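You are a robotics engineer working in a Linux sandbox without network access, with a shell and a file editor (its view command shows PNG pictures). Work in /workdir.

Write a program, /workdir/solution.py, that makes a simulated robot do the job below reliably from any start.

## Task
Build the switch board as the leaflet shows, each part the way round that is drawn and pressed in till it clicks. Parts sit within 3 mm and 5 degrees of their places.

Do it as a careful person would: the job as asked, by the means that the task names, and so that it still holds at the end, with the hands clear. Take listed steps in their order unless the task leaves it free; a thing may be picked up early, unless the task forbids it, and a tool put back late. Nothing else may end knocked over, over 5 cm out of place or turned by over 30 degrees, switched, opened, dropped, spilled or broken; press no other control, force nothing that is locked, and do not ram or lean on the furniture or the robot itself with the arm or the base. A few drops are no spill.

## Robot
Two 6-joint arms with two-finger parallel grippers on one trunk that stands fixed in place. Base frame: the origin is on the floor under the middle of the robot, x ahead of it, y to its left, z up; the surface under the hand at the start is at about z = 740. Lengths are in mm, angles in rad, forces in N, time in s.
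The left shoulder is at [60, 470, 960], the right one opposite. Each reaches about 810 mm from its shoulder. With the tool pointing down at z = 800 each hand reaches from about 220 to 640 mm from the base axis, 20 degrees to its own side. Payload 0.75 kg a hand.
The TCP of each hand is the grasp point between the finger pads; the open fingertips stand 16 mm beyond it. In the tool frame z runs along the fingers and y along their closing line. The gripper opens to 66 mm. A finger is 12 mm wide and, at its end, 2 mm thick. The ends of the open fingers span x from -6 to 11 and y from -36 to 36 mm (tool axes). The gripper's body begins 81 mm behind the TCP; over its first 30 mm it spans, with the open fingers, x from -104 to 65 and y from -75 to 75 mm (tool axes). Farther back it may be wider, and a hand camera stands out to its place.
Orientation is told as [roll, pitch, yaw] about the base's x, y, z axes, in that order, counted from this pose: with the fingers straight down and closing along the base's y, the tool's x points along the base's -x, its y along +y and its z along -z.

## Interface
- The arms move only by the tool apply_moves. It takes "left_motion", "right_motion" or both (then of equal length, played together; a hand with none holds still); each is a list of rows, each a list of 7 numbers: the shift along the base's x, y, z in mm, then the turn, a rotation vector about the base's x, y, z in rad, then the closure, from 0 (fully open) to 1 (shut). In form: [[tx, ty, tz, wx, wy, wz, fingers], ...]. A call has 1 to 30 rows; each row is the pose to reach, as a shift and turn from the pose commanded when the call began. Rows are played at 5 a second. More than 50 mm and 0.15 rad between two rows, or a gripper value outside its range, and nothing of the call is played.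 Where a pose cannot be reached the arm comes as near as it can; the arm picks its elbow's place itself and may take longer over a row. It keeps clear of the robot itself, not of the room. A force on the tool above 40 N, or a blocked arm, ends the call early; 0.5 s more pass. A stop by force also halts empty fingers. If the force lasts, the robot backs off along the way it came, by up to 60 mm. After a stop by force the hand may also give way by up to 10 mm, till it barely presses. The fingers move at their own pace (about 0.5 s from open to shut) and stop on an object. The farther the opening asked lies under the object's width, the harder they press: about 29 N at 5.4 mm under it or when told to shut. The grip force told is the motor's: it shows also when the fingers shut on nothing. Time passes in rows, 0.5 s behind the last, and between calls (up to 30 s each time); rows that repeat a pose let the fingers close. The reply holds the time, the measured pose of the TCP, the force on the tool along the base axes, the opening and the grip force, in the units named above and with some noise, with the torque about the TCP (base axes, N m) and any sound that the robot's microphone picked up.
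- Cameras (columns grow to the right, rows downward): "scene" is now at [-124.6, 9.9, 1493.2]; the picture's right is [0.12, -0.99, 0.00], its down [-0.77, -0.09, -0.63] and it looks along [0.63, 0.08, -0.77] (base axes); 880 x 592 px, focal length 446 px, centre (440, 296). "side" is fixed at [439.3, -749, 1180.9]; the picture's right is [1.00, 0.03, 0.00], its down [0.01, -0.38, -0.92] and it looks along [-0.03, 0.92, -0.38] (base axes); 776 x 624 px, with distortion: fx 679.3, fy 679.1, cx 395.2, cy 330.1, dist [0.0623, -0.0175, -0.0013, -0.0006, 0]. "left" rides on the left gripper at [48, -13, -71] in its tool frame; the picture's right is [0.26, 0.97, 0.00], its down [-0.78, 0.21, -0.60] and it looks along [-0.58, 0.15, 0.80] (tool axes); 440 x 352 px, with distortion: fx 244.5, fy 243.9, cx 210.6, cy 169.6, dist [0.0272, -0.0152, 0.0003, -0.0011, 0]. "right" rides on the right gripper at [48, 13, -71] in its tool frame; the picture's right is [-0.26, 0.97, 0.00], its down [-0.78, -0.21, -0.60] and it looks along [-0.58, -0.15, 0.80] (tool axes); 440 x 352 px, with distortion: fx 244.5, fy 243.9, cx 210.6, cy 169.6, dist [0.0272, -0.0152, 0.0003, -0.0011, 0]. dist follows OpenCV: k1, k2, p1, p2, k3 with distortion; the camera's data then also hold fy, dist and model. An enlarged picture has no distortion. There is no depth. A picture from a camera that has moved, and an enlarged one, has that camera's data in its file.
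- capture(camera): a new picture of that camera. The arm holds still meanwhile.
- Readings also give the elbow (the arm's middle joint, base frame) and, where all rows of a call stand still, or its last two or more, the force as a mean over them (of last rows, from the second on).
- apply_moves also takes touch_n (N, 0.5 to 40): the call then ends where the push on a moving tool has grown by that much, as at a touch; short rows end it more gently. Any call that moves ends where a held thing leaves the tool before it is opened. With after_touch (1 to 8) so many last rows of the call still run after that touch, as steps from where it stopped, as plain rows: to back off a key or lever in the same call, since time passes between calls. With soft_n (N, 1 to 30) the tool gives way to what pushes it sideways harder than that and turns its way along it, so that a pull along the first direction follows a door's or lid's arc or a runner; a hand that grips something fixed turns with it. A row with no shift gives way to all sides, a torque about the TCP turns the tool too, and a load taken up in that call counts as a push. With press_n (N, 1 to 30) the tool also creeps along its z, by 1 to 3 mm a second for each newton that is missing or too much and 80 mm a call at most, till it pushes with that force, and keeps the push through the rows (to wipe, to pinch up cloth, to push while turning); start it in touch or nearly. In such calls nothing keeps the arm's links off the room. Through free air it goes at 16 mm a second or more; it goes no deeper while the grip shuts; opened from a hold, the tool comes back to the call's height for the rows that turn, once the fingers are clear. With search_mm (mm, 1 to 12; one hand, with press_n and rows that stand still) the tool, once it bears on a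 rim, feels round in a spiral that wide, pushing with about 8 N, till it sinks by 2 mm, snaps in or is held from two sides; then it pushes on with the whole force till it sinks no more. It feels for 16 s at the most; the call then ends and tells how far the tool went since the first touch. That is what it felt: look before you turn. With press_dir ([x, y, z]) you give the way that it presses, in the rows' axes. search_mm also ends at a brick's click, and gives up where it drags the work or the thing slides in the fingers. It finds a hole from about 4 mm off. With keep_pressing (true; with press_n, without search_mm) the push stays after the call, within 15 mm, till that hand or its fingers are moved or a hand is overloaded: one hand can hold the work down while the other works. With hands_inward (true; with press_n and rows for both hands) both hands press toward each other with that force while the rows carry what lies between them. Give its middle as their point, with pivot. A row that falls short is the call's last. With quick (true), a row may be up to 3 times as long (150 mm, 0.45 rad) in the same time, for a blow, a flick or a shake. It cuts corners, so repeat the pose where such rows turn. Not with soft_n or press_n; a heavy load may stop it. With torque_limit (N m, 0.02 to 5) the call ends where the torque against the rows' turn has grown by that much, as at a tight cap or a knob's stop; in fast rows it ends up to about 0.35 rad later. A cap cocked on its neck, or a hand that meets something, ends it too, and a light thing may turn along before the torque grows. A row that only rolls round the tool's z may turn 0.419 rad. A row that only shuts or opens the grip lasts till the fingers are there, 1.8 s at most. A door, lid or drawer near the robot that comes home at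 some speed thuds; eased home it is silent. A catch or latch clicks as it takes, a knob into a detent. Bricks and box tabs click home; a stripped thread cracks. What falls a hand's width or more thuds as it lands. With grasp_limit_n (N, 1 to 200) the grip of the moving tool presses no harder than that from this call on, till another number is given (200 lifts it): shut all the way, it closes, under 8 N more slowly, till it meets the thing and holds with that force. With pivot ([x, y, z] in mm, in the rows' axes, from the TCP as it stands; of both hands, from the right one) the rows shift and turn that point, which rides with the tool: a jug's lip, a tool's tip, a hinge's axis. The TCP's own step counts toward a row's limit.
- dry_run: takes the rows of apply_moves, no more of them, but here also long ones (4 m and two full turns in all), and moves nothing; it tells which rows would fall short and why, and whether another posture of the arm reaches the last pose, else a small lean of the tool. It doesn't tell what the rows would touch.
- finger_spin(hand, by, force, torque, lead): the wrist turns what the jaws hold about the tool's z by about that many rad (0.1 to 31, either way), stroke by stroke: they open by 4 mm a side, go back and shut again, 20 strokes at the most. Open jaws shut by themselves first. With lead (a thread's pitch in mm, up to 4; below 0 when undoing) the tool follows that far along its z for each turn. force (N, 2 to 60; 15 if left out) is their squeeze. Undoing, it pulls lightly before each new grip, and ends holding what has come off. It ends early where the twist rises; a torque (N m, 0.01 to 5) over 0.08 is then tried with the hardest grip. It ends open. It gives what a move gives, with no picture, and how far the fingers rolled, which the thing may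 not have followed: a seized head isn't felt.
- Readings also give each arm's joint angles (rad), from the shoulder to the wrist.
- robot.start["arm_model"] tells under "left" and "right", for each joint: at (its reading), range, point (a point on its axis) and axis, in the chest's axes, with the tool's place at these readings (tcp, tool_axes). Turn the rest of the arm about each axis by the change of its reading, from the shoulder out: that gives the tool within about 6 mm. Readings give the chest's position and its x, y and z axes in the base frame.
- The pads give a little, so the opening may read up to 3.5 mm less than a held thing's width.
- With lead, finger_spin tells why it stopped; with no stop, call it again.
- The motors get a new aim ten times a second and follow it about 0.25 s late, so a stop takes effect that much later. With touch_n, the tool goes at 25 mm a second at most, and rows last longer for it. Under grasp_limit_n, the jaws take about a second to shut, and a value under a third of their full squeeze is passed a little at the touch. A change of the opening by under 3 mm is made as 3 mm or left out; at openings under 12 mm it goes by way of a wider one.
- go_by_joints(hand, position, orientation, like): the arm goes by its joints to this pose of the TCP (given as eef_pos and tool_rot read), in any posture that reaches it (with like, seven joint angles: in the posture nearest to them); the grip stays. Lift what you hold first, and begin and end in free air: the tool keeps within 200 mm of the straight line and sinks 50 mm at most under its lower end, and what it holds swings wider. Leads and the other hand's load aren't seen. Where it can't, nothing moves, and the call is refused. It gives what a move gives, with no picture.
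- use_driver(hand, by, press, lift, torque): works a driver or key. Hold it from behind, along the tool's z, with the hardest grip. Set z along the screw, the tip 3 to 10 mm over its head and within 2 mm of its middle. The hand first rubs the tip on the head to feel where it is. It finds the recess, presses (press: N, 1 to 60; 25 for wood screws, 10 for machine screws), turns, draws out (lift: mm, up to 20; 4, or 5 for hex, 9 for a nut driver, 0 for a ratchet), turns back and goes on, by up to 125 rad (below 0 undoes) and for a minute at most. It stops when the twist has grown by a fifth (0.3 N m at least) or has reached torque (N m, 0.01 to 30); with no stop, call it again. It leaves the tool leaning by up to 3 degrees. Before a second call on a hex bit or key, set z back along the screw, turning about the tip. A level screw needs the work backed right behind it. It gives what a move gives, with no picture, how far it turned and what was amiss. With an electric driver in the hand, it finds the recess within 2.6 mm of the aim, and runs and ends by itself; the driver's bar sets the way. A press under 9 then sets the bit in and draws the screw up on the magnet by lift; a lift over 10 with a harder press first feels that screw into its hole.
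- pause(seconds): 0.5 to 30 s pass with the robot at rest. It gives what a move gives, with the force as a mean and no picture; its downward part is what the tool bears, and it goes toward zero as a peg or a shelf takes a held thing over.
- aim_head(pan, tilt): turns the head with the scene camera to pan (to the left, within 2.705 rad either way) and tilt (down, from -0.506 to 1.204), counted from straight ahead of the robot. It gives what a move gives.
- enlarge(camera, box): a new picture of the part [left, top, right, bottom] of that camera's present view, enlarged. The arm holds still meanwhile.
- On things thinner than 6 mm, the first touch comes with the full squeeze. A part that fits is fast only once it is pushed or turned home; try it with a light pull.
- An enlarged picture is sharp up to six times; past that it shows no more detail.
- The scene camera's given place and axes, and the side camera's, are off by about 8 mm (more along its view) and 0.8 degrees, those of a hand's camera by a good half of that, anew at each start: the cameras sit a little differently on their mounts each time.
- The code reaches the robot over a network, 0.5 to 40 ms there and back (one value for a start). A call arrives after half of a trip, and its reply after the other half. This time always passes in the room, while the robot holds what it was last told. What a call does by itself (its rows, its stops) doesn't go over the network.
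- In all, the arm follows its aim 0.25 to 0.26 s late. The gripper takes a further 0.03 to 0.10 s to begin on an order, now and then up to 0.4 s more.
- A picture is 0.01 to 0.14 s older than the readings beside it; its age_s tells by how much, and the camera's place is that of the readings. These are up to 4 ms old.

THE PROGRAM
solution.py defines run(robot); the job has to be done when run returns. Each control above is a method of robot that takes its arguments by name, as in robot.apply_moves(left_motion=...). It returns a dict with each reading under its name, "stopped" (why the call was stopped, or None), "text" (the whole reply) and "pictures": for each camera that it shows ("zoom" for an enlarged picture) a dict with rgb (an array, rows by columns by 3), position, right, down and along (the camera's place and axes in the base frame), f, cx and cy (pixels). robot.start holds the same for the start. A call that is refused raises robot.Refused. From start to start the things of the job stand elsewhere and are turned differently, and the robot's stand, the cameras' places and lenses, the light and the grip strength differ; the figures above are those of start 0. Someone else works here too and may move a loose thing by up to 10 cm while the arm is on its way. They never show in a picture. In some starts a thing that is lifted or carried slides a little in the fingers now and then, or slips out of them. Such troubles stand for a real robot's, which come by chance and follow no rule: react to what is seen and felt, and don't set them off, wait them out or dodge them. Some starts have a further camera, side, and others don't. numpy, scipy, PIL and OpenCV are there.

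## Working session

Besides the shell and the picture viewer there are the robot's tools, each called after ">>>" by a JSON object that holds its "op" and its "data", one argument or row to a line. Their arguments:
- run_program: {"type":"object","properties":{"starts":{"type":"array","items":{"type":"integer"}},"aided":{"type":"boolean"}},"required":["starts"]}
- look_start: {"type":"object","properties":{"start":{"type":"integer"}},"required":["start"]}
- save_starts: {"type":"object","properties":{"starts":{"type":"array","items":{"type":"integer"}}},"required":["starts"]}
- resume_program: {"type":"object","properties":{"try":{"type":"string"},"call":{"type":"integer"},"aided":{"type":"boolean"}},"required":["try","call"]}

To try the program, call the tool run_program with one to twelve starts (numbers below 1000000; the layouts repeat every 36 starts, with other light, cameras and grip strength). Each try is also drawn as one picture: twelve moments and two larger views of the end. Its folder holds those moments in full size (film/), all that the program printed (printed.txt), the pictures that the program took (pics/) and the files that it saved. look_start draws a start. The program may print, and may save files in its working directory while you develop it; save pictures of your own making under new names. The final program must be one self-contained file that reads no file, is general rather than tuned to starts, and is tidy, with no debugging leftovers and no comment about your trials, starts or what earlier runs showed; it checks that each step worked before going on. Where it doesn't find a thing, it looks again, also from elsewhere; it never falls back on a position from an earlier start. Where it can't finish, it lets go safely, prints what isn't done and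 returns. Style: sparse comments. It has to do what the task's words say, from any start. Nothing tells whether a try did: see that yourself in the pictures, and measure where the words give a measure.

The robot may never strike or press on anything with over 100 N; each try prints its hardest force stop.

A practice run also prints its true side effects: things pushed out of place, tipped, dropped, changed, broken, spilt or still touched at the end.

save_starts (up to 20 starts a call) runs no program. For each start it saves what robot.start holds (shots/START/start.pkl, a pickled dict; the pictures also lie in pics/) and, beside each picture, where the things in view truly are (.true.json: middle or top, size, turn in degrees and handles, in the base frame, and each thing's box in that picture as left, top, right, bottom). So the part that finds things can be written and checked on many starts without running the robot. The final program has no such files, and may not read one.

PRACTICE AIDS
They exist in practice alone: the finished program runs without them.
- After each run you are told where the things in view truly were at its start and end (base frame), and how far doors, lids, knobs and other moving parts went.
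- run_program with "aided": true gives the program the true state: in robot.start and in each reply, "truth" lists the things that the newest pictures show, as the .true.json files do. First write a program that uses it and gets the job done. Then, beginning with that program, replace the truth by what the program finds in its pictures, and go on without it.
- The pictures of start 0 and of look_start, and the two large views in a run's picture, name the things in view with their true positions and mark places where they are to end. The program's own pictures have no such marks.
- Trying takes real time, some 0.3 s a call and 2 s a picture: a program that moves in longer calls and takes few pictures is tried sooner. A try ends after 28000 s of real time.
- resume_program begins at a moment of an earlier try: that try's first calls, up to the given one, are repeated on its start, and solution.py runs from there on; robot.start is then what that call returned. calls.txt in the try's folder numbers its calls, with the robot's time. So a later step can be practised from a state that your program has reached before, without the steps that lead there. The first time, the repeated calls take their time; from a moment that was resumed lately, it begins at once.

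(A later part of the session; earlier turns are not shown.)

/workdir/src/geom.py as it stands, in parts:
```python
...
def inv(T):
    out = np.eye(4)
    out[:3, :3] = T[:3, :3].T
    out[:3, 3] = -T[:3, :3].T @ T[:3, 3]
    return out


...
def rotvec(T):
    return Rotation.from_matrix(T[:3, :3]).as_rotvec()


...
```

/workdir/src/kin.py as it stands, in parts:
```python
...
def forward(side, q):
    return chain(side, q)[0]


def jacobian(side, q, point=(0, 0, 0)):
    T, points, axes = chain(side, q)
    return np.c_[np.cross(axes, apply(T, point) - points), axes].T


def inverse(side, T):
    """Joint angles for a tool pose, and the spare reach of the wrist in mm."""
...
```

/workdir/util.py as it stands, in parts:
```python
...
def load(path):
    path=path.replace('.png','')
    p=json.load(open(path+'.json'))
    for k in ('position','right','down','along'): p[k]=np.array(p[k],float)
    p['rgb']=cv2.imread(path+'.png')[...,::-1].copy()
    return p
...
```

```bash
cd /workdir; cat > an7.py <<'E'
from bundle import *
from kin import *
np.set_printoptions(precision=1,suppress=True,linewidth=220)
def precise(s,r):
    q=np.delete(r[s+'_joint angles'],2)
    T=forward(s,q); J=jacobian(s,q)
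    R=np.eye(4); R[:3,:3]=Rotation.from_euler('xyz',r[s+'_tool_rot']).as_matrix()@np.diag([-1,1,-1])
    A=np.vstack([np.eye(6)/.0007,J[:3]/.15,J[3:]/.0007]); b=np.r_[np.zeros(6),(r[s+'_eef_pos']-T[:3,3])/.15,rotvec(R@inv(T))/.0007]
    return q+np.linalg.lstsq(A,b)[0]
if __name__=='__main__':
  log=pickle.load(open('runs/008_start0/log.pkl','rb')); s='left'
  for k in range(2):
    for j in range(6):
        L=[l for l in log if l['tag'][:3]==('play',k,j)]; q=np.array([precise(s,l['r']) for l in L]); c=np.array([inverse(s,l['cmd'])[0] for l in L])
        print(k,j,'cmd-q',(c-q)[:,j]*1000,'others sd',np.delete(q,j,1).std(0)*1000)
  for l in log:
    if l['tag'][0] not in ('play','g'):
        r=l['r']; print(*l['tag'],l['cmd'][2,3].round(),r['left_eef_pos'],r['left_contact_force'],((inverse(s,l['cmd'])[0]-precise(s,r))*1000).round().astype(int),r['stopped'] or '')
E
python3 an7.py
```

```text
0 0 cmd-q [ 3.4  6.1  6.1  1.9  0.5 -1.6 -1.1 -1.8 -1.9 -1.8  2.3  6.4  7.8  6.4  6.1 -1.7] others sd [0.9 1.  2.  1.6 1.6]
0 1 cmd-q [  3.5   4.5   2.4 -10.5 -22.4 -34.3 -42.7 -40.5 -39.5 -37.5 -25.1 -12.7  -0.7  -0.9   1.4 -34.9] others sd [0.4 2.2 0.8 3.1 1.7]
0 2 cmd-q [ -1.6  -2.2  -2.8  -3.9  -8.7  -4.6  -6.4  -6.   -9.6  -9.3  -4.2  -1.   -2.6  -1.6  -8.7 -11.6] others sd [0.8 1.4 1.6 3.6 1.5]
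0 3 cmd-q [ -3.5  -1.3  -4.8  -6.1  -8.4 -10.5 -12.1 -10.1 -10.6 -10.6  -9.8  -2.1  -1.3  -5.6  -5.7 -12.4] others sd [0.2 1.4 2.9 2.8 1.6]
0 4 cmd-q [ -7.1  -1.3  -1.3  -7.4 -11.5  -5.4 -11.4 -11.7 -13.6 -13.7  -4.2  -2.    2.7  -9.4  -3.7 -16.5] others sd [0.5 0.9 1.2 2.  1. ]
0 5 cmd-q [ 9.7  7.9  7.8  0.7 -2.2  4.1 -0.4 -6.1 -1.1 -0.4  8.1  6.  11.4  7.5  5.6  1.9] others sd [0.2 0.7 0.8 1.3 3.7]
1 0 cmd-q [ 5.7  4.   3.9 -0.1 -1.  -1.5 -0.8 -0.7  0.8  1.5  5.3  7.   5.9  6.5  5.3 -0.3] others sd [1.9 2.8 3.1 3.5 2. ]
1 1 cmd-q [ -4.2  -1.   -1.2 -14.8 -25.5 -38.5 -49.4 -55.2 -55.6 -49.8 -36.9 -25.1 -14.2  -1.6   2.3 -34.8] others sd [0.2 5.5 5.  4.9 5.4]
1 2 cmd-q [-16.1 -13.3 -13.3 -18.  -12.9 -14.4 -19.9 -11.7 -13.8 -13.8  -8.  -14.1  -7.1  -5.9 -13.5 -23.3] others sd [0.2 1.4 2.8 4.3 1.5]
1 3 cmd-q [-14.9  -8.4  -8.4 -17.9 -18.1 -16.4 -16.1 -15.6 -15.6 -15.4 -10.5 -14.3 -12.4 -18.3  -9.1 -21.2] others sd [0.2 1.  2.9 2.  3.4]
1 4 cmd-q [  8.1  -7.3  -7.3 -13.7 -14.9 -16.1 -13.7 -15.6 -15.1 -13.9  -3.9   0.6  -4.3   1.7   2.7 -10. ] others sd [0.4 0.9 4.4 1.6 0.2]
1 5 cmd-q [14.6 17.7 18.3 15.  13.6 13.9  8.7 16.  15.7 16.4 18.8 18.6 18.6  7.7 17.  19.4] others sd [0.1 0.6 0.5 3.  2.1]
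push 0 790 790.0 [553.3, 200.8, 792.5] [4.9, -2.1, 5.3] [  3   6  -3  -8 -11   6] 
push 0 786 786.0 [553.7, 200.7, 788.3] [3.9, -2.9, 4.2] [  3   5  -1  -8 -10   6] 
push 0 782 782.0 [552.7, 201.3, 784.4] [4.1, -3.0, 4.5] [ 3  9 -8 -7 -8  6] 
push 0 778 778.0 [552.5, 201.5, 779.3] [-1.3, 0.0, 5.1] [ 3  5 -7 -7 -9  6] 
push 0 774 774.0 [552.2, 201.5, 774.7] [-2.5, 2.2, 3.8] [  3   4  -6  -8 -10   6] 
push 0 770 770.0 [552.8, 201.4, 772.6] [-5.5, 2.4, 6.5] [  3   7  -5  -8 -11   6] 
push 0 766 766.0 [553.3, 201.1, 772.6] [2.0, -0.6, 12.3] [  3  15  -6  -8 -15   6] 
push 0 762 762.0 [553.9, 200.9, 772.7] [-10.4, 5.5, 15.2] [  3  21  -4  -8 -20   6] 
push 0 758 758.0 [554.8, 200.4, 772.8] [-8.5, 5.6, 18.1] [  3  28  -4  -8 -22   6] 
push 0 754 754.0 [556.9, 200.1, 766.0] [1.3, 0.0, 16.5] [ 4 24 -6 -7 -8  6] 
push 0 750 750.0 [556.9, 200.1, 765.9] [-3.3, 2.4, 17.5] [  4  31  -6  -7 -14   6] 
push 0 746 746.0 [557.1, 200.0, 765.9] [-7.3, 4.4, 21.4] [  4  39  -7  -7 -20   6] 
push 0 742 742.0 [557.2, 200.0, 765.9] [-11.8, 7.9, 25.0] [  4  47  -8  -7 -26   6] 
push 0 738 738.0 [557.7, 199.8, 765.7] [-18.1, 10.3, 27.6] [  4  53  -8  -7 -30   7] 
push 0 742 742.0 [557.7, 199.8, 765.6] [-13.5, 8.8, 26.1] [  5  45  -7  -7 -23   7] 
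push 0 750 750.0 [557.7, 199.9, 765.6] [0.7, -1.0, 18.1] [  5  31  -6  -7 -10   7] 
push 0 758 758.0 [557.5, 199.9, 765.7] [10.4, -5.7, 10.6] [ 5 17 -6 -7  4  7] 
push 0 766 766.0 [556.5, 200.6, 765.9] [5.1, -2.0, 3.1] [ 4  3 -6 -7 11  7] 
push 0 774 774.0 [556.2, 201.2, 766.1] [1.9, -1.0, -5.8] [  5 -11  -6  -7  22   7] 
push 0 782 782.0 [555.6, 201.8, 766.9] [10.4, -4.5, -10.7] [  6 -24  -5  -7  29   7] 
push 0 790 790.0 [555.3, 206.5, 771.4] [17.5, -5.4, -7.6] [ 11 -31  -5  -2  21   7] 
push 0 798 798.0 [547.1, 206.1, 772.9] [5.3, -2.2, -7.0] [  5 -40  -9  -7   0   7] 
pre 0 778.0 [551.7, 203.6, 773.0] [10.6, -4.2, 4.6] [  5  -8  -3  -7 -11   6] 
press10 0 778.0 [554.6, 202.0, 772.7] [-4.6, 2.8, 14.6] [ 5 -8 -3 -7  6  6] 
after 0 778.0 [554.7, 201.9, 772.7] [-4.6, 3.5, 14.0] [ 5 -8 -3 -7  6  6] 
press24 0 778.0 [558.2, 200.4, 765.7] [-20.1, 13.2, 27.6] [  6 -19  -5  -7  39   7] 
after 0 778.0 [558.2, 200.4, 765.6] [-19.1, 11.4, 29.6] [  6 -20  -4  -7  38   7] 
up 0 788.0 [557.9, 200.5, 765.7] [4.9, -1.8, 19.8] [  6 -35  -9  -7  58   7] 
up 0 798.0 [557.7, 200.5, 765.9] [4.4, -1.5, 7.8] [  6 -50 -14  -7  77   6] 
up 0 808.0 [556.4, 201.1, 765.8] [0.4, -0.2, -0.8] [  5 -64 -21  -7  90   7] 
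up 0 818.0 [555.9, 201.7, 766.3] [13.5, -7.9, -9.0] [  6 -77 -29  -8 108   6] 
touch 0 768.0 [556.3, 201.6, 766.4] [11.9, -6.1, -0.5] [ 6 -2 -3 -8  8  6] stopped in row 1 (left hand): the force on the tool changed by as much as was asked; the commanded pose now lies on the row's line, as far along as the tool got
up 0 778.0 [556.1, 201.7, 766.3] [15.0, -8.0, -8.1] [  6 -18  -5  -8  25   6] 
up 0 788.0 [555.0, 205.4, 772.0] [2.7, -0.1, -6.3] [ 10 -26  -5  -3  18   5] 
up 0 798.0 [552.1, 206.1, 778.9] [-2.0, 1.3, -6.7] [  9 -30  -8  -5  11   5] 
up 0 808.0 [552.2, 205.9, 788.6] [-0.6, 1.5, -8.1] [  9 -28 -13  -5  14   5] 
up 0 878.0 [555.5, 204.0, 859.6] [-1.6, 1.3, -7.3] [  9 -31  -2  -5   9   5] 
push 1 790 790.0 [605.0, 88.2, 815.5] [3.7, -2.0, 5.2] [ 2 41 -6 -3  3  3] 
push 1 786 786.0 [604.7, 88.4, 810.0] [0.5, 0.1, 3.8] [ 2 40 -7 -3  3  3] 
push 1 782 782.0 [604.8, 88.3, 806.5] [3.2, -0.7, 4.5] [ 3 41 -9 -3  6  4] 
push 1 778 778.0 [604.8, 88.4, 803.0] [2.1, -1.1, 4.2] [  3  43 -10  -3   5   5] 
push 1 774 774.0 [604.5, 88.4, 798.9] [3.0, -0.8, 3.4] [  2  43 -12  -3   5   4] 
push 1 770 770.0 [604.5, 88.4, 795.3] [2.0, 0.2, 4.7] [  2  45 -15  -3   7   4] 
push 1 766 766.0 [604.3, 88.6, 789.8] [1.6, -0.5, 4.8] [  2  44 -16  -3   9   3] 
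push 1 762 762.0 [603.4, 88.6, 784.1] [-2.2, 2.0, 4.6] [  1  42 -19   0  10   0] 
push 1 758 758.0 [603.4, 88.8, 780.8] [-4.5, 4.2, 4.5] [  1  45 -21   0   9   0] 
push 1 754 754.0 [602.1, 88.9, 774.9] [-8.0, 5.2, 4.5] [  0  43 -23   2   8  -3] 
push 1 750 750.0 [602.0, 88.8, 770.4] [-9.3, 7.2, 5.5] [  0  43 -24   2   9  -3] 
push 1 746 746.0 [601.4, 89.3, 765.6] [-14.4, 10.5, 6.6] [  0  44 -27   2   8  -3] 
push 1 742 742.0 [602.2, 88.4, 762.9] [-11.6, 8.6, 5.8] [  0  43 -23   2   7  -3] 
push 1 738 738.0 [603.4, 88.0, 762.6] [-11.3, 9.1, 7.4] [  0  50 -26   2  11  -2] 
push 1 742 742.0 [603.5, 87.9, 762.5] [-11.6, 7.5, 4.5] [  0  41 -23   3  17  -3] 
push 1 750 750.0 [603.3, 88.0, 762.5] [-3.0, 1.4, -0.2] [  0  23 -16   3  25  -4] 
push 1 758 758.0 [601.6, 89.0, 762.6] [11.8, -8.7, -6.2] [  0   9 -10   3  21  -4] 
push 1 766 766.0 [598.9, 90.9, 762.6] [14.8, -10.4, -8.8] [  0  -1 -13   3  17  -5] 
push 1 774 774.0 [599.0, 90.8, 769.3] [13.8, -9.7, -9.7] [  0  -4 -10   3  16  -5] 
push 1 782 782.0 [599.3, 90.8, 777.3] [13.6, -8.6, -8.5] [ 0 -5 -7  3 13 -5] 
push 1 790 790.0 [598.2, 91.1, 781.9] [1.9, -1.7, -8.1] [ -1 -11  -6   3  10  -5] 
push 1 798 798.0 [599.1, 90.4, 792.0] [9.3, -6.1, -8.7] [-1 -9 -5  1 12 -3] 
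pre 1 778.0 [601.8, 88.6, 794.1] [8.9, -6.0, 0.9] [  0  31 -14   2   6  -3] 
press10 1 778.0 [601.9, 88.4, 762.4] [-12.8, 9.4, 8.7] [  0 -31 -13  -2  80   0] 
after 1 778.0 [602.1, 88.3, 762.4] [-11.0, 8.0, 7.6] [  0 -32 -12  -2  81   0] 
press24 1 778.0 [618.7, 76.6, 761.5] [-12.3, 9.0, 25.5] [  0 -84  47   0 164   0] 
after 1 778.0 [618.9, 76.4, 761.5] [-11.2, 9.2, 25.7] [  0 -84  49   0 164   0] 
up 1 788.0 [618.8, 76.5, 761.5] [5.7, -3.4, 16.1] [   0 -104   51    1  181   -1] 
up 1 798.0 [615.7, 78.7, 761.7] [10.9, -7.8, 11.2] [   0 -113   42    0  180   -2] 
up 1 808.0 [612.7, 80.8, 762.0] [16.4, -11.6, 5.9] [   0 -121   28    1  186   -3] 
up 1 818.0 [609.9, 82.9, 762.3] [17.7, -12.7, 2.2] [   0 -129   17    1  190   -3] 
touch 1 768.0 [609.8, 82.8, 762.1] [-2.3, 1.1, 0.4] [ -2 -35  13  16  98 -14] stopped in row 1 (left hand): the force on the tool changed by as much as was asked; the commanded pose now lies on the row's line, as far along as the tool got
up 1 778.0 [609.0, 83.5, 762.1] [8.6, -5.4, -5.7] [ -2 -53  16  16 106 -14] 
up 1 788.0 [607.4, 84.6, 763.5] [12.8, -9.4, -8.9] [ -2 -67  18  17 103 -16] 
up 1 798.0 [608.3, 84.0, 775.0] [13.7, -10.5, -9.1] [ -2 -65  19  15 102 -15] 
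up 1 808.0 [608.5, 83.3, 785.5] [14.5, -11.5, -9.1] [ -2 -63  18   9 103 -11] 
up 1 878.0 [608.7, 83.3, 851.9] [-1.8, 0.5, -6.9] [ -2 -60   3   9 101 -10] 
```

```bash
cd /workdir && ls -la && cat build.py && cat src/geom.py src/kin.py
```

```text
total 108
drwxr-xr-x  8 agent agent  4096 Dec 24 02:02 .
drwxr-xr-x 22 root  root   4096 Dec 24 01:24 ..
-rw-r--r--  1 agent agent  1232 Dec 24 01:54 an1.py
-rw-r--r--  1 agent agent   697 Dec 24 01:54 an2.py
-rw-r--r--  1 agent agent  2474 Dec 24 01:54 an3.py
-rw-r--r--  1 agent agent  2835 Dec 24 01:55 an4.py
-rw-r--r--  1 agent agent  1633 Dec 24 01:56 an5.py
-rw-r--r--  1 agent agent   658 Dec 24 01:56 an6.py
-rw-r--r--  1 agent agent  1072 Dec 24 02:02 an7.py
-rw-r--r--  1 agent agent   235 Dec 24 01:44 build.py
-rw-r--r--  1 agent agent  2520 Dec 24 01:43 bundle.py
-rw-r--r--  1 agent agent  2407 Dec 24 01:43 meas1.py
-rw-r--r--  1 agent agent  4456 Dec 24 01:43 meas2.py
drwxr-xr-x  2 agent agent  4096 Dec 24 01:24 pics
drwxr-xr-x 12 agent agent  4096 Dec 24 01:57 runs
drwxr-xr-x 38 agent agent  4096 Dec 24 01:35 shots
-rw-r--r--  1 agent agent 20364 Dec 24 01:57 solution.py
drwxr-xr-x  2 agent agent  4096 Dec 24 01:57 src
drwxr-xr-x  3 agent agent  4096 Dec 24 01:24 start0
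drwxr-xr-x  2 agent agent  4096 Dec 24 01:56 tmp
-rw-r--r--  1 agent agent  1625 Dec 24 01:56 util.py
import sys,re
out=''
for n in sys.argv[1:]:
    t=open(f'/workdir/src/{n}.py').read()
    t=re.sub(r'^from \w+ import \*\n','',t,flags=re.M)
    out+=t.strip('\n')+'\n\n\n'
open('/workdir/solution.py','w').write(out.rstrip('\n')+'\n')
import itertools

import cv2
import numpy as np
from scipy.spatial import ConvexHull
from scipy.spatial.transform import Rotation

BENCH_Z = 740.0
X, Y, Z = np.eye(3)


# ---------------------------------------------------------------- poses

def pose(shift=(0, 0, 0), turn=(0, 0, 0)):
    T = np.eye(4)
    T[:3, :3] = cv2.Rodrigues(np.array(turn, float))[0]
    T[:3, 3] = shift
    return T


def flat(x, y, z, yaw=0.0):
    return pose((x, y, z), (0, 0, yaw))


def inv(T):
    out = np.eye(4)
    out[:3, :3] = T[:3, :3].T
    out[:3, 3] = -T[:3, :3].T @ T[:3, 3]
    return out


def apply(T, points):
    return np.asarray(points, float) @ T[:3, :3].T + T[:3, 3]


def rotvec(T):
    return Rotation.from_matrix(T[:3, :3]).as_rotvec()


def twist(T):
    return np.r_[T[:3, 3], rotvec(T)]


def yaw_of(T):
    return np.arctan2(T[1, 0] - T[0, 1], T[0, 0] + T[1, 1])


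def tilt_of(T):
    return np.arccos(np.clip(T[2, 2], -1, 1))


def wrap(angle, period=2 * np.pi):
    return (angle + period / 2) % period - period / 2


def norm(v):
    return np.linalg.norm(v, axis=-1)


def unit(v):
    return v / np.maximum(norm(v), 1e-9)[..., None]
from parts import *


# ---------------------------------------------------------------- arm kinematics

SIDES = {'left': -1, 'right': 1}
UPPER_ARM, FOREARM, HAND = np.array([59.55, 0, 300]), 300.0, 199.8
Q_LOW = np.array([-3.05, -1.81, 0.035, -3.05, -1.83, -3.05])
Q_HIGH = np.array([3.05, 1.2217, 3.10, 3.05, 2.19, 3.05])


def shoulder(side):
    return np.array([60.0, -470.0 * SIDES[side], 960.0])


def chain(side, q):
    """Tool pose, and a point and the axis of each joint."""
    s = SIDES[side]
    T, points, axes = np.eye(4), [], []
    for offset, axis, angle in zip((shoulder(side), 0 * Z, UPPER_ARM, FOREARM * Z, 0 * Z, 0 * Z),
                                   (s * Z, Y, Y, s * Z, Y, s * Z), q):
        T = T @ pose(offset, axis * angle)
        points.append(T[:3, 3])
        axes.append(T[:3, :3] @ axis)
    return T @ pose(HAND * Z), np.array(points), np.array(axes)


def forward(side, q):
    return chain(side, q)[0]


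def jacobian(side, q, point=(0, 0, 0)):
    T, points, axes = chain(side, q)
    return np.c_[np.cross(axes, apply(T, point) - points), axes].T


def inverse(side, T):
    """Joint angles for a tool pose, and the spare reach of the wrist in mm."""
    s = SIDES[side]
    wrist = T[:3, 3] - HAND * T[:3, 2] - shoulder(side)
    heading, out = np.arctan2(wrist[1], wrist[0]), np.hypot(wrist[0], wrist[1])
    upper, bend = norm(UPPER_ARM), np.arctan2(UPPER_ARM[0], UPPER_ARM[2])
    span = min(norm(wrist), upper + FOREARM - 0.01)
    lift = np.arctan2(out, wrist[2]) - np.arccos((upper ** 2 + span ** 2 - FOREARM ** 2) / (2 * upper * span)) - bend
    elbow = np.arccos((span ** 2 - upper ** 2 - FOREARM ** 2) / (2 * upper * FOREARM)) + bend
    R = (pose(turn=heading * Z) @ pose(turn=(lift + elbow) * Y))[:3, :3].T @ T[:3, :3]
    q = np.array([s * heading, lift, elbow, s * np.arctan2(R[1, 2], R[0, 2]),
                  np.arccos(np.clip(R[2, 2], -1, 1)), s * np.arctan2(R[2, 1], -R[2, 0])])
    lowest = Q_HIGH[1] + bend
    if np.arctan2(out, wrist[2]) < lowest:
        return q, upper + FOREARM - norm(wrist)
    return q, FOREARM - np.hypot(out - upper * np.sin(lowest), wrist[2] - upper * np.cos(lowest))
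```

```bash
cd /workdir && cat src/track.py src/parts.py
```

```text
from geom import *


# ---------------------------------------------------------------- shapes

PAINT = {
    'bench': (105, 135, 115), 'white': (232, 231, 224), 'black': (36, 37, 38), 'slate': (66, 65, 68),
    'grey': (160, 162, 165), 'steel': (135, 138, 143), 'knob': (100, 104, 112), 'beige': (210, 195, 145),
    'blue': (45, 75, 160), 'green': (45, 145, 65), 'brass': (175, 140, 45), 'red': (205, 60, 60),
    'orange': (220, 140, 50), 'wood': (122, 78, 52), 'pine': (132, 96, 58),
}
PAINTS = list(PAINT)
COLOURS = np.array(list(PAINT.values()), float)


def block(paint, length, width, z0, z1, x=0.0, y=0.0):
    corners = itertools.product((x - length / 2, x + length / 2), (y - width / 2, y + width / 2), (z0, z1))
    return paint, np.array(list(corners))


def disc(paint, diameter, z0, z1, x=0.0, y=0.0, sides=12, top=None):
    a = np.arange(sides) * 2 * np.pi / sides
    rings = [np.c_[x + d / 2 * np.cos(a), y + d / 2 * np.sin(a), np.full(sides, z)]
             for d, z in ((diameter, z0), (top or diameter, z1))]
    return paint, np.vstack(rings)


class Shape:
    """A rigid thing made of painted convex solids."""

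    def __init__(self, *solids):
        planes, paints, first, edges = [], [], [], []
        for paint, corners in solids:
            hull = ConvexHull(corners)
            faces, face_of = np.unique(hull.equations.round(5) + 0.0, axis=0, return_inverse=True)
            first.append(len(planes))
            planes += list(faces)
            paints += [PAINTS.index(paint)] * len(faces)
            for i, k in itertools.product(range(len(face_of)), range(3)):
                if face_of[i] < face_of[hull.neighbors[i, k]]:
                    edges.append(corners[np.delete(hull.simplices[i], k)])
        self.planes, self.paints, self.first = np.array(planes), np.array(paints), np.array(first)
        self.edges = np.array(edges)
        self.corners = np.vstack([corners for _, corners in solids])
        self.low, self.high = self.corners.min(0), self.corners.max(0)
        self.middle, self.radius = (self.low + self.high) / 2, norm(self.high - self.low) / 2

    def edge_points(self, step):
        a, b = self.edges[:, 0], self.edges[:, 1]
        counts = np.diff(np.r_[0, np.cumsum(norm(b - a)) / step].round()).astype(int)
        which = np.repeat(np.arange(len(a)), counts)
        share = (np.arange(len(which)) - (np.cumsum(counts) - counts)[which] + 0.5) / counts[which]
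        return a[which] + share[:, None] * (b - a)[which], unit(b - a)[which]

    def cast(self, origin, rays):
        """Distance to the first face that each ray meets, and that face."""
        slope = rays @ self.planes[:, :3].T + 1e-12
        t = -(self.planes[:, :3] @ origin + self.planes[:, 3]) / slope
        entering = np.where(slope < 0, t, -1e9)
        enter = np.maximum.reduceat(entering, self.first, axis=1)
        leave = np.minimum.reduceat(np.where(slope > 0, t, 1e9), self.first, axis=1)
        depth = np.where((enter < leave) & (enter > 0), enter, 1e9).min(1)
        return depth, np.abs(entering - depth[:, None]).argmin(1)

    def distance(self, points):
        """Lower bound of the distance from the surface, negative inside."""
        d = points @ self.planes[:, :3].T + self.planes[:, 3]
        return np.maximum.reduceat(d, self.first, axis=1).min(1)


def cast(things, origin, rays):
    """Depth, paint, face normal and owner of what each ray meets among (shape, pose) pairs."""
    depth = (BENCH_Z - origin[2]) / np.minimum(rays[:, 2], -1e-3)
    depth, paint, owner = depth + 30, np.zeros(len(rays), int), np.full(len(rays), -1)
    normal = np.tile(Z, (len(rays), 1))
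    for k, (shape, T) in enumerate(things):
        centre = apply(T, shape.middle) - origin
        near = np.flatnonzero(centre @ centre - np.maximum(rays @ centre, 0) ** 2 < shape.radius ** 2)
        if len(near):
            d, face = shape.cast(apply(inv(T), origin), rays[near] @ T[:3, :3])
            hit = d < depth[near]
            near, face = near[hit], face[hit]
            depth[near], paint[near], owner[near] = d[hit], shape.paints[face], k
            normal[near] = shape.planes[face, :3] @ T[:3, :3].T
    return depth, paint, normal, owner


def shaded(paint, normal):
    return COLOURS[paint] * (0.68 + 0.32 * normal[:, 2:])


# ---------------------------------------------------------------- fitting shapes to pictures

class View:
    """A picture without distortion, and the pose of its camera."""

    def __init__(self, picture, T=None):
        self.rgb = cv2.GaussianBlur(picture['rgb'].astype(np.float32), (0, 0), 0.7)
        self.f = picture['f']
        self.centre = np.array([picture['cx'], picture['cy']]) - 0.5
        self.size = np.array(self.rgb.shape[1::-1])
        self.told = np.eye(4)
        axes = np.c_[picture['right'], picture['down'], picture['along']]
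        self.told[:3] = np.c_[Rotation.from_matrix(axes).as_matrix(), picture['position']]
        self.T = self.told if T is None else T
        self.hidden = np.zeros(self.rgb.shape[:2], np.uint8)

    def project(self, points):
        p = apply(inv(self.T), points)
        return self.centre + self.f * p[..., :2] / np.maximum(p[..., 2:], 1.0)

    def rays(self, pixels):
        return unit(np.c_[(pixels - self.centre) / self.f, np.ones(len(pixels))]) @ self.T[:3, :3].T

    def sample(self, pixels, image=None):
        grid = pixels.astype(np.float32).reshape(len(pixels), -1, 2)
        image = self.rgb if image is None else image
        out = cv2.remap(image, grid, None, cv2.INTER_LINEAR, borderMode=cv2.BORDER_REPLICATE)
        return out.reshape(pixels.shape[:-1] + image.shape[2:])

    def shows(self, pixels, border=3):
        inside = ((pixels > border) & (pixels < self.size - 1 - border)).all(-1)
        column, row = np.moveaxis(np.clip(pixels.round().astype(int), 0, self.size - 1), -1, 0)
        return inside & (self.hidden[row, column] == 0)


class Outline:
    """The edges of some things that a view should show, with the change of colour across each."""

    def __init__(self, view, things, others=(), spacing=4.0):
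        self.view = view
        origin = view.T[:3, 3]
        points, along = [], []
        for shape, T in things:
            p, d = shape.edge_points(spacing * norm(apply(T, shape.middle) - origin) / view.f)
            points.append(apply(T, p))
            along.append(d @ T[:3, :3].T)
        points, along = np.vstack(points), np.vstack(along)
        keep = view.shows(view.project(points)) & (norm(np.cross(along, unit(points - origin))) > 0.3)
        points, along = points[keep], along[keep]
        scene = list(things) + list(others)
        keep = cast(scene, origin, unit(points - origin))[0] > norm(points - origin) - 0.3
        points, along = points[keep], along[keep]
        pixels = view.project(points)
        across = unit(view.project(points + 0.1 * along) - pixels)[:, ::-1] * (1, -1)
        (_, paint0, normal0, _), (_, paint1, normal1, _) = (
            cast(scene, origin, view.rays(pixels + side * across)) for side in (-1.5, 1.5))
        step = shaded(paint1, normal1) - shaded(paint0, normal0)
        keep = (paint0 != paint1) | (norm(normal1 - normal0) > 0.6)
        self.points, self.pixels, self.across, self.step = points[keep], pixels[keep], across[keep], step[keep]

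    def strength(self, slope):
        """How well colour slopes, given per edge point, agree with the expected change."""
        expected = np.einsum('nkc,nc->nk', slope, unit(self.step).astype(np.float32))
        doubt = np.clip(1.2 - norm(self.step) / 90, 0.0, 0.8)[:, None]
        return np.maximum(expected, doubt * norm(slope))

    def best_shifts(self, reach, count):
        """The shifts in the picture, up to reach pixels, at which the edges match best."""
        stride = max(1.0, reach / 14)
        image = cv2.GaussianBlur(self.view.rgb, (0, 0), 0.6 * stride)
        line = np.arange(-np.ceil(reach / stride), np.ceil(reach / stride) + 1) * stride
        shifts = np.stack(np.meshgrid(line, line), -1).reshape(-1, 2)
        at, half = self.pixels[:, None] + shifts, stride * self.across[:, None]
        s = self.strength(self.view.sample(at + half, image) - self.view.sample(at - half, image))
        score = (s / (s + 30)).mean(0) * (1 - 0.15 * (norm(shifts) / reach) ** 2)
        grid = score.reshape(len(line), -1)
        peaks = np.flatnonzero(grid >= cv2.dilate(grid, np.ones((3, 3))))
        return shifts[peaks[np.argsort(-score[peaks])[:count]]]

    def find(self, reach):
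        """Offsets and weights of the three best edges across each point."""
        line = np.arange(-np.ceil(reach) - 2, np.ceil(reach) + 3)
        at = self.pixels[:, None] + line[:, None] * self.across[:, None]
        side = self.across[:, None, ::-1] * (1, -1)
        profile = sum(self.view.sample(at + k * side) for k in (-1, 0, 1)) / 3
        s = self.strength(profile[:, 2:] - profile[:, :-2])
        before, middle, after = s[:, :-2], s[:, 1:-1], s[:, 2:]
        peak = (middle > before) & (middle >= after) & (middle > 4)
        offset = line[2:-2] + 0.5 * (after - before) / np.maximum(2 * middle - before - after, 1e-3) * peak
        weight = peak * middle ** 2 / (middle ** 2 + (9 + 0.12 * norm(self.step)[:, None]) ** 2)
        best = np.argsort(-weight, axis=1)[:, :3]
        return np.take_along_axis(offset, best, 1), np.take_along_axis(weight, best, 1)


def placed(T, things):
    return [(shape, T @ local) for shape, local in things]


class Fit:
    """Pose of a rigid group of things that best matches the edges in the views.

    sigma says how far (mm, rad) the pose may lie from the prior, along the prior's own axes."""

    def __init__(self, views, things, prior, sigma, others=(), start=None, reaches=(6, 3, 2), spacing=4.0):
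        self.T = prior if start is None else start
        self.score, self.count = 0.0, 0
        stiffness = np.diag(1 / np.square(sigma))
        self.cov = np.linalg.inv(stiffness)
        for reach in reaches:
            outlines = [Outline(view, placed(self.T, things), others, spacing) for view in views]
            found = [(o, apply(inv(self.T), o.points), *o.find(reach)) for o in outlines if len(o.points) > 5]
            if not found:
                self.score, self.count = 0.0, 0
                return
            for width in np.geomspace(reach * 0.7, max(0.6, reach * 0.2), 5):
                J, miss, weight = (np.concatenate(x) for x in zip(*(self.terms(*f, width) for f in found)))
                H = (J.T * weight) @ J / width ** 2 + stiffness
                step = np.linalg.solve(H, (J.T * weight) @ miss / width ** 2 - stiffness @ twist(inv(prior) @ self.T))
                self.T = self.T @ pose(step[:3], step[3:])
            self.score, self.count, self.cov = weight.mean(), len(weight), np.linalg.inv(H)

    def terms(self, outline, local, offsets, weights, width):
        view = outline.view
        C = inv(view.T) @ self.T
        p = apply(C, local)
        pixels = view.centre + view.f * p[:, :2] / p[:, 2:]
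        miss = offsets - ((pixels - outline.pixels) * outline.across).sum(1)[:, None]
        weights = weights * np.exp(-0.5 * (miss / width) ** 2)
        slope = np.c_[outline.across, -(outline.across * p[:, :2]).sum(1) / p[:, 2]] * view.f / p[:, 2:] @ C[:3, :3]
        mean = (miss * weights).sum(1) / (weights.sum(1) + 1e-9)
        return np.c_[slope, np.cross(local, slope)], mean, weights.max(1)
from track import *


# ---------------------------------------------------------------- the kit
# Axes of every part as it sits in the board: x to the back, y to the left, z up.

def ring(paint, length, width, hole_length, hole_width, z0, z1, x=0.0, y=0.0):
    ends = [block(paint, (length - hole_length) / 2, width, z0, z1, x + s * (length + hole_length) / 4, y)
            for s in (-1, 1)]
    sides = [block(paint, length, (width - hole_width) / 2, z0, z1, x, y + s * (width + hole_width) / 4)
             for s in (-1, 1)]
    return ends + sides


def body(width):
    return block('black', 39.25, width, 0.8, 18)


def module(paint, slots=1):
    return [block(paint, 44.2, 22.3 * slots - 0.6, 17.8, 28.3), body(PITCH * slots - 4.5)]


def rocker(paint):
    profile = ((0, 28), (0, 28.7), (20, 32), (20, 28))
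    return module(paint) + [(paint, np.array([(s * x, y, z) for x, z in profile for y in (-9, 9)])) for s in (-1, 1)]


def link(paint):
    return [block(paint, 13.7, 49.7, 0.4, 14.8), block('brass', 8.9, 43.8, 14.8, 21)]


def grid_frame():
    solids = ring('steel', 166, 204, 129.8, 176.2, -4, 0)
    solids += [block('steel', 50.2, 204, -4, 0), block('grey', 11.4, 119.5, 0, 11.7)]
    for x, ribs in ((ROW, (2, 1, -1, -2, -3)), (-ROW, (3, 2, 1, -1, -2, -3))):
        solids += [block('steel', 41, 3.8, -4, 0, x, k * PITCH) for k in ribs]
    return solids


def back_box():
    solids = ring('wood', 166, 204, 151, 189, 5, 51.7) + [block('wood', 160, 200, 5, 9.6), block('pine', 194, 232, 0, 5)]
    for paint, y in (('blue', 45), ('green', -45)):
        solids += ring(paint, 21.3, 57.4, 15, 51, 9.6, 16.4, 0, y)
    for sx, sy in itertools.product((-1, 1), repeat=2):
        solids += [block('pine', 44, 13, 5, 21, sx * 74.5, sy * 109), block('pine', 13, 44, 5, 21, sx * 90, sy * 93.5)]
    return solids


ROW, PITCH = 45.0, 22.5
SHAPES = {
    'box': Shape(*back_box()),
    'frame': Shape(*grid_frame()),
    'cover': Shape(*ring('beige', 174, 212, 136.1, 181.4, -7, 0), *ring('beige', 43.9, 190, 13.9, 121.7, -7, 0)),
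    'neutral link': Shape(*link('blue')),
    'earth link': Shape(*link('green')),
    'outlet': Shape(*module('white', 2), disc('black', 8.5, 27, 28.4, 11.1),
                    disc('black', 6.2, 27, 28.4, -8.9, 9.5), disc('black', 6.2, 27, 28.4, -8.9, -9.5)),
    'regulator': Shape(*module('white', 2), disc('grey', 6, 28, 34.5), disc('grey', 6, 34.5, 38.5, top=2.6)),
    'switch': Shape(*rocker('white')),
    'bell push': Shape(*rocker('beige'), disc('blue', 12, 28, 31.5)),
    'neon': Shape(*module('white'), block('red', 27.3, 13.3, 28, 29.6)),
    'aerial outlet': Shape(*module('grey'), disc('brass', 9.5, 28, 33.5)),
    'fuse base': Shape(*ring('slate', 44.3, 21.9, 26.5, 10.4, 17.8, 28.5), body(18)),
    'fuse carrier': Shape(block('orange', 31, 13.5, 8, 18.7), block('white', 26, 9.5, 0.6, 8)),
    'knob': Shape(disc('knob', 29.1, 0, 13.5, sides=24)),
}

TIP = np.array([3.4, 0.0, 16.2])


def finger(side, length):
    """A finger of the shut gripper, in tool axes."""
    return 'black', np.array([TIP + (x, side * y, -d) for d in (0, length)
                              for x in (5.05 + 0.199 * d, -5.05 - 0.35 * d) for y in (0.098 * d, 1.42 + 0.454 * d)])


FINGERS = {side: Shape(finger(side, 70)) for side in (-1, 1)}


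def fingers(tool, opening):
    return [(shape, tool @ pose(side * opening / 2 * Y)) for side, shape in FINGERS.items()]
```

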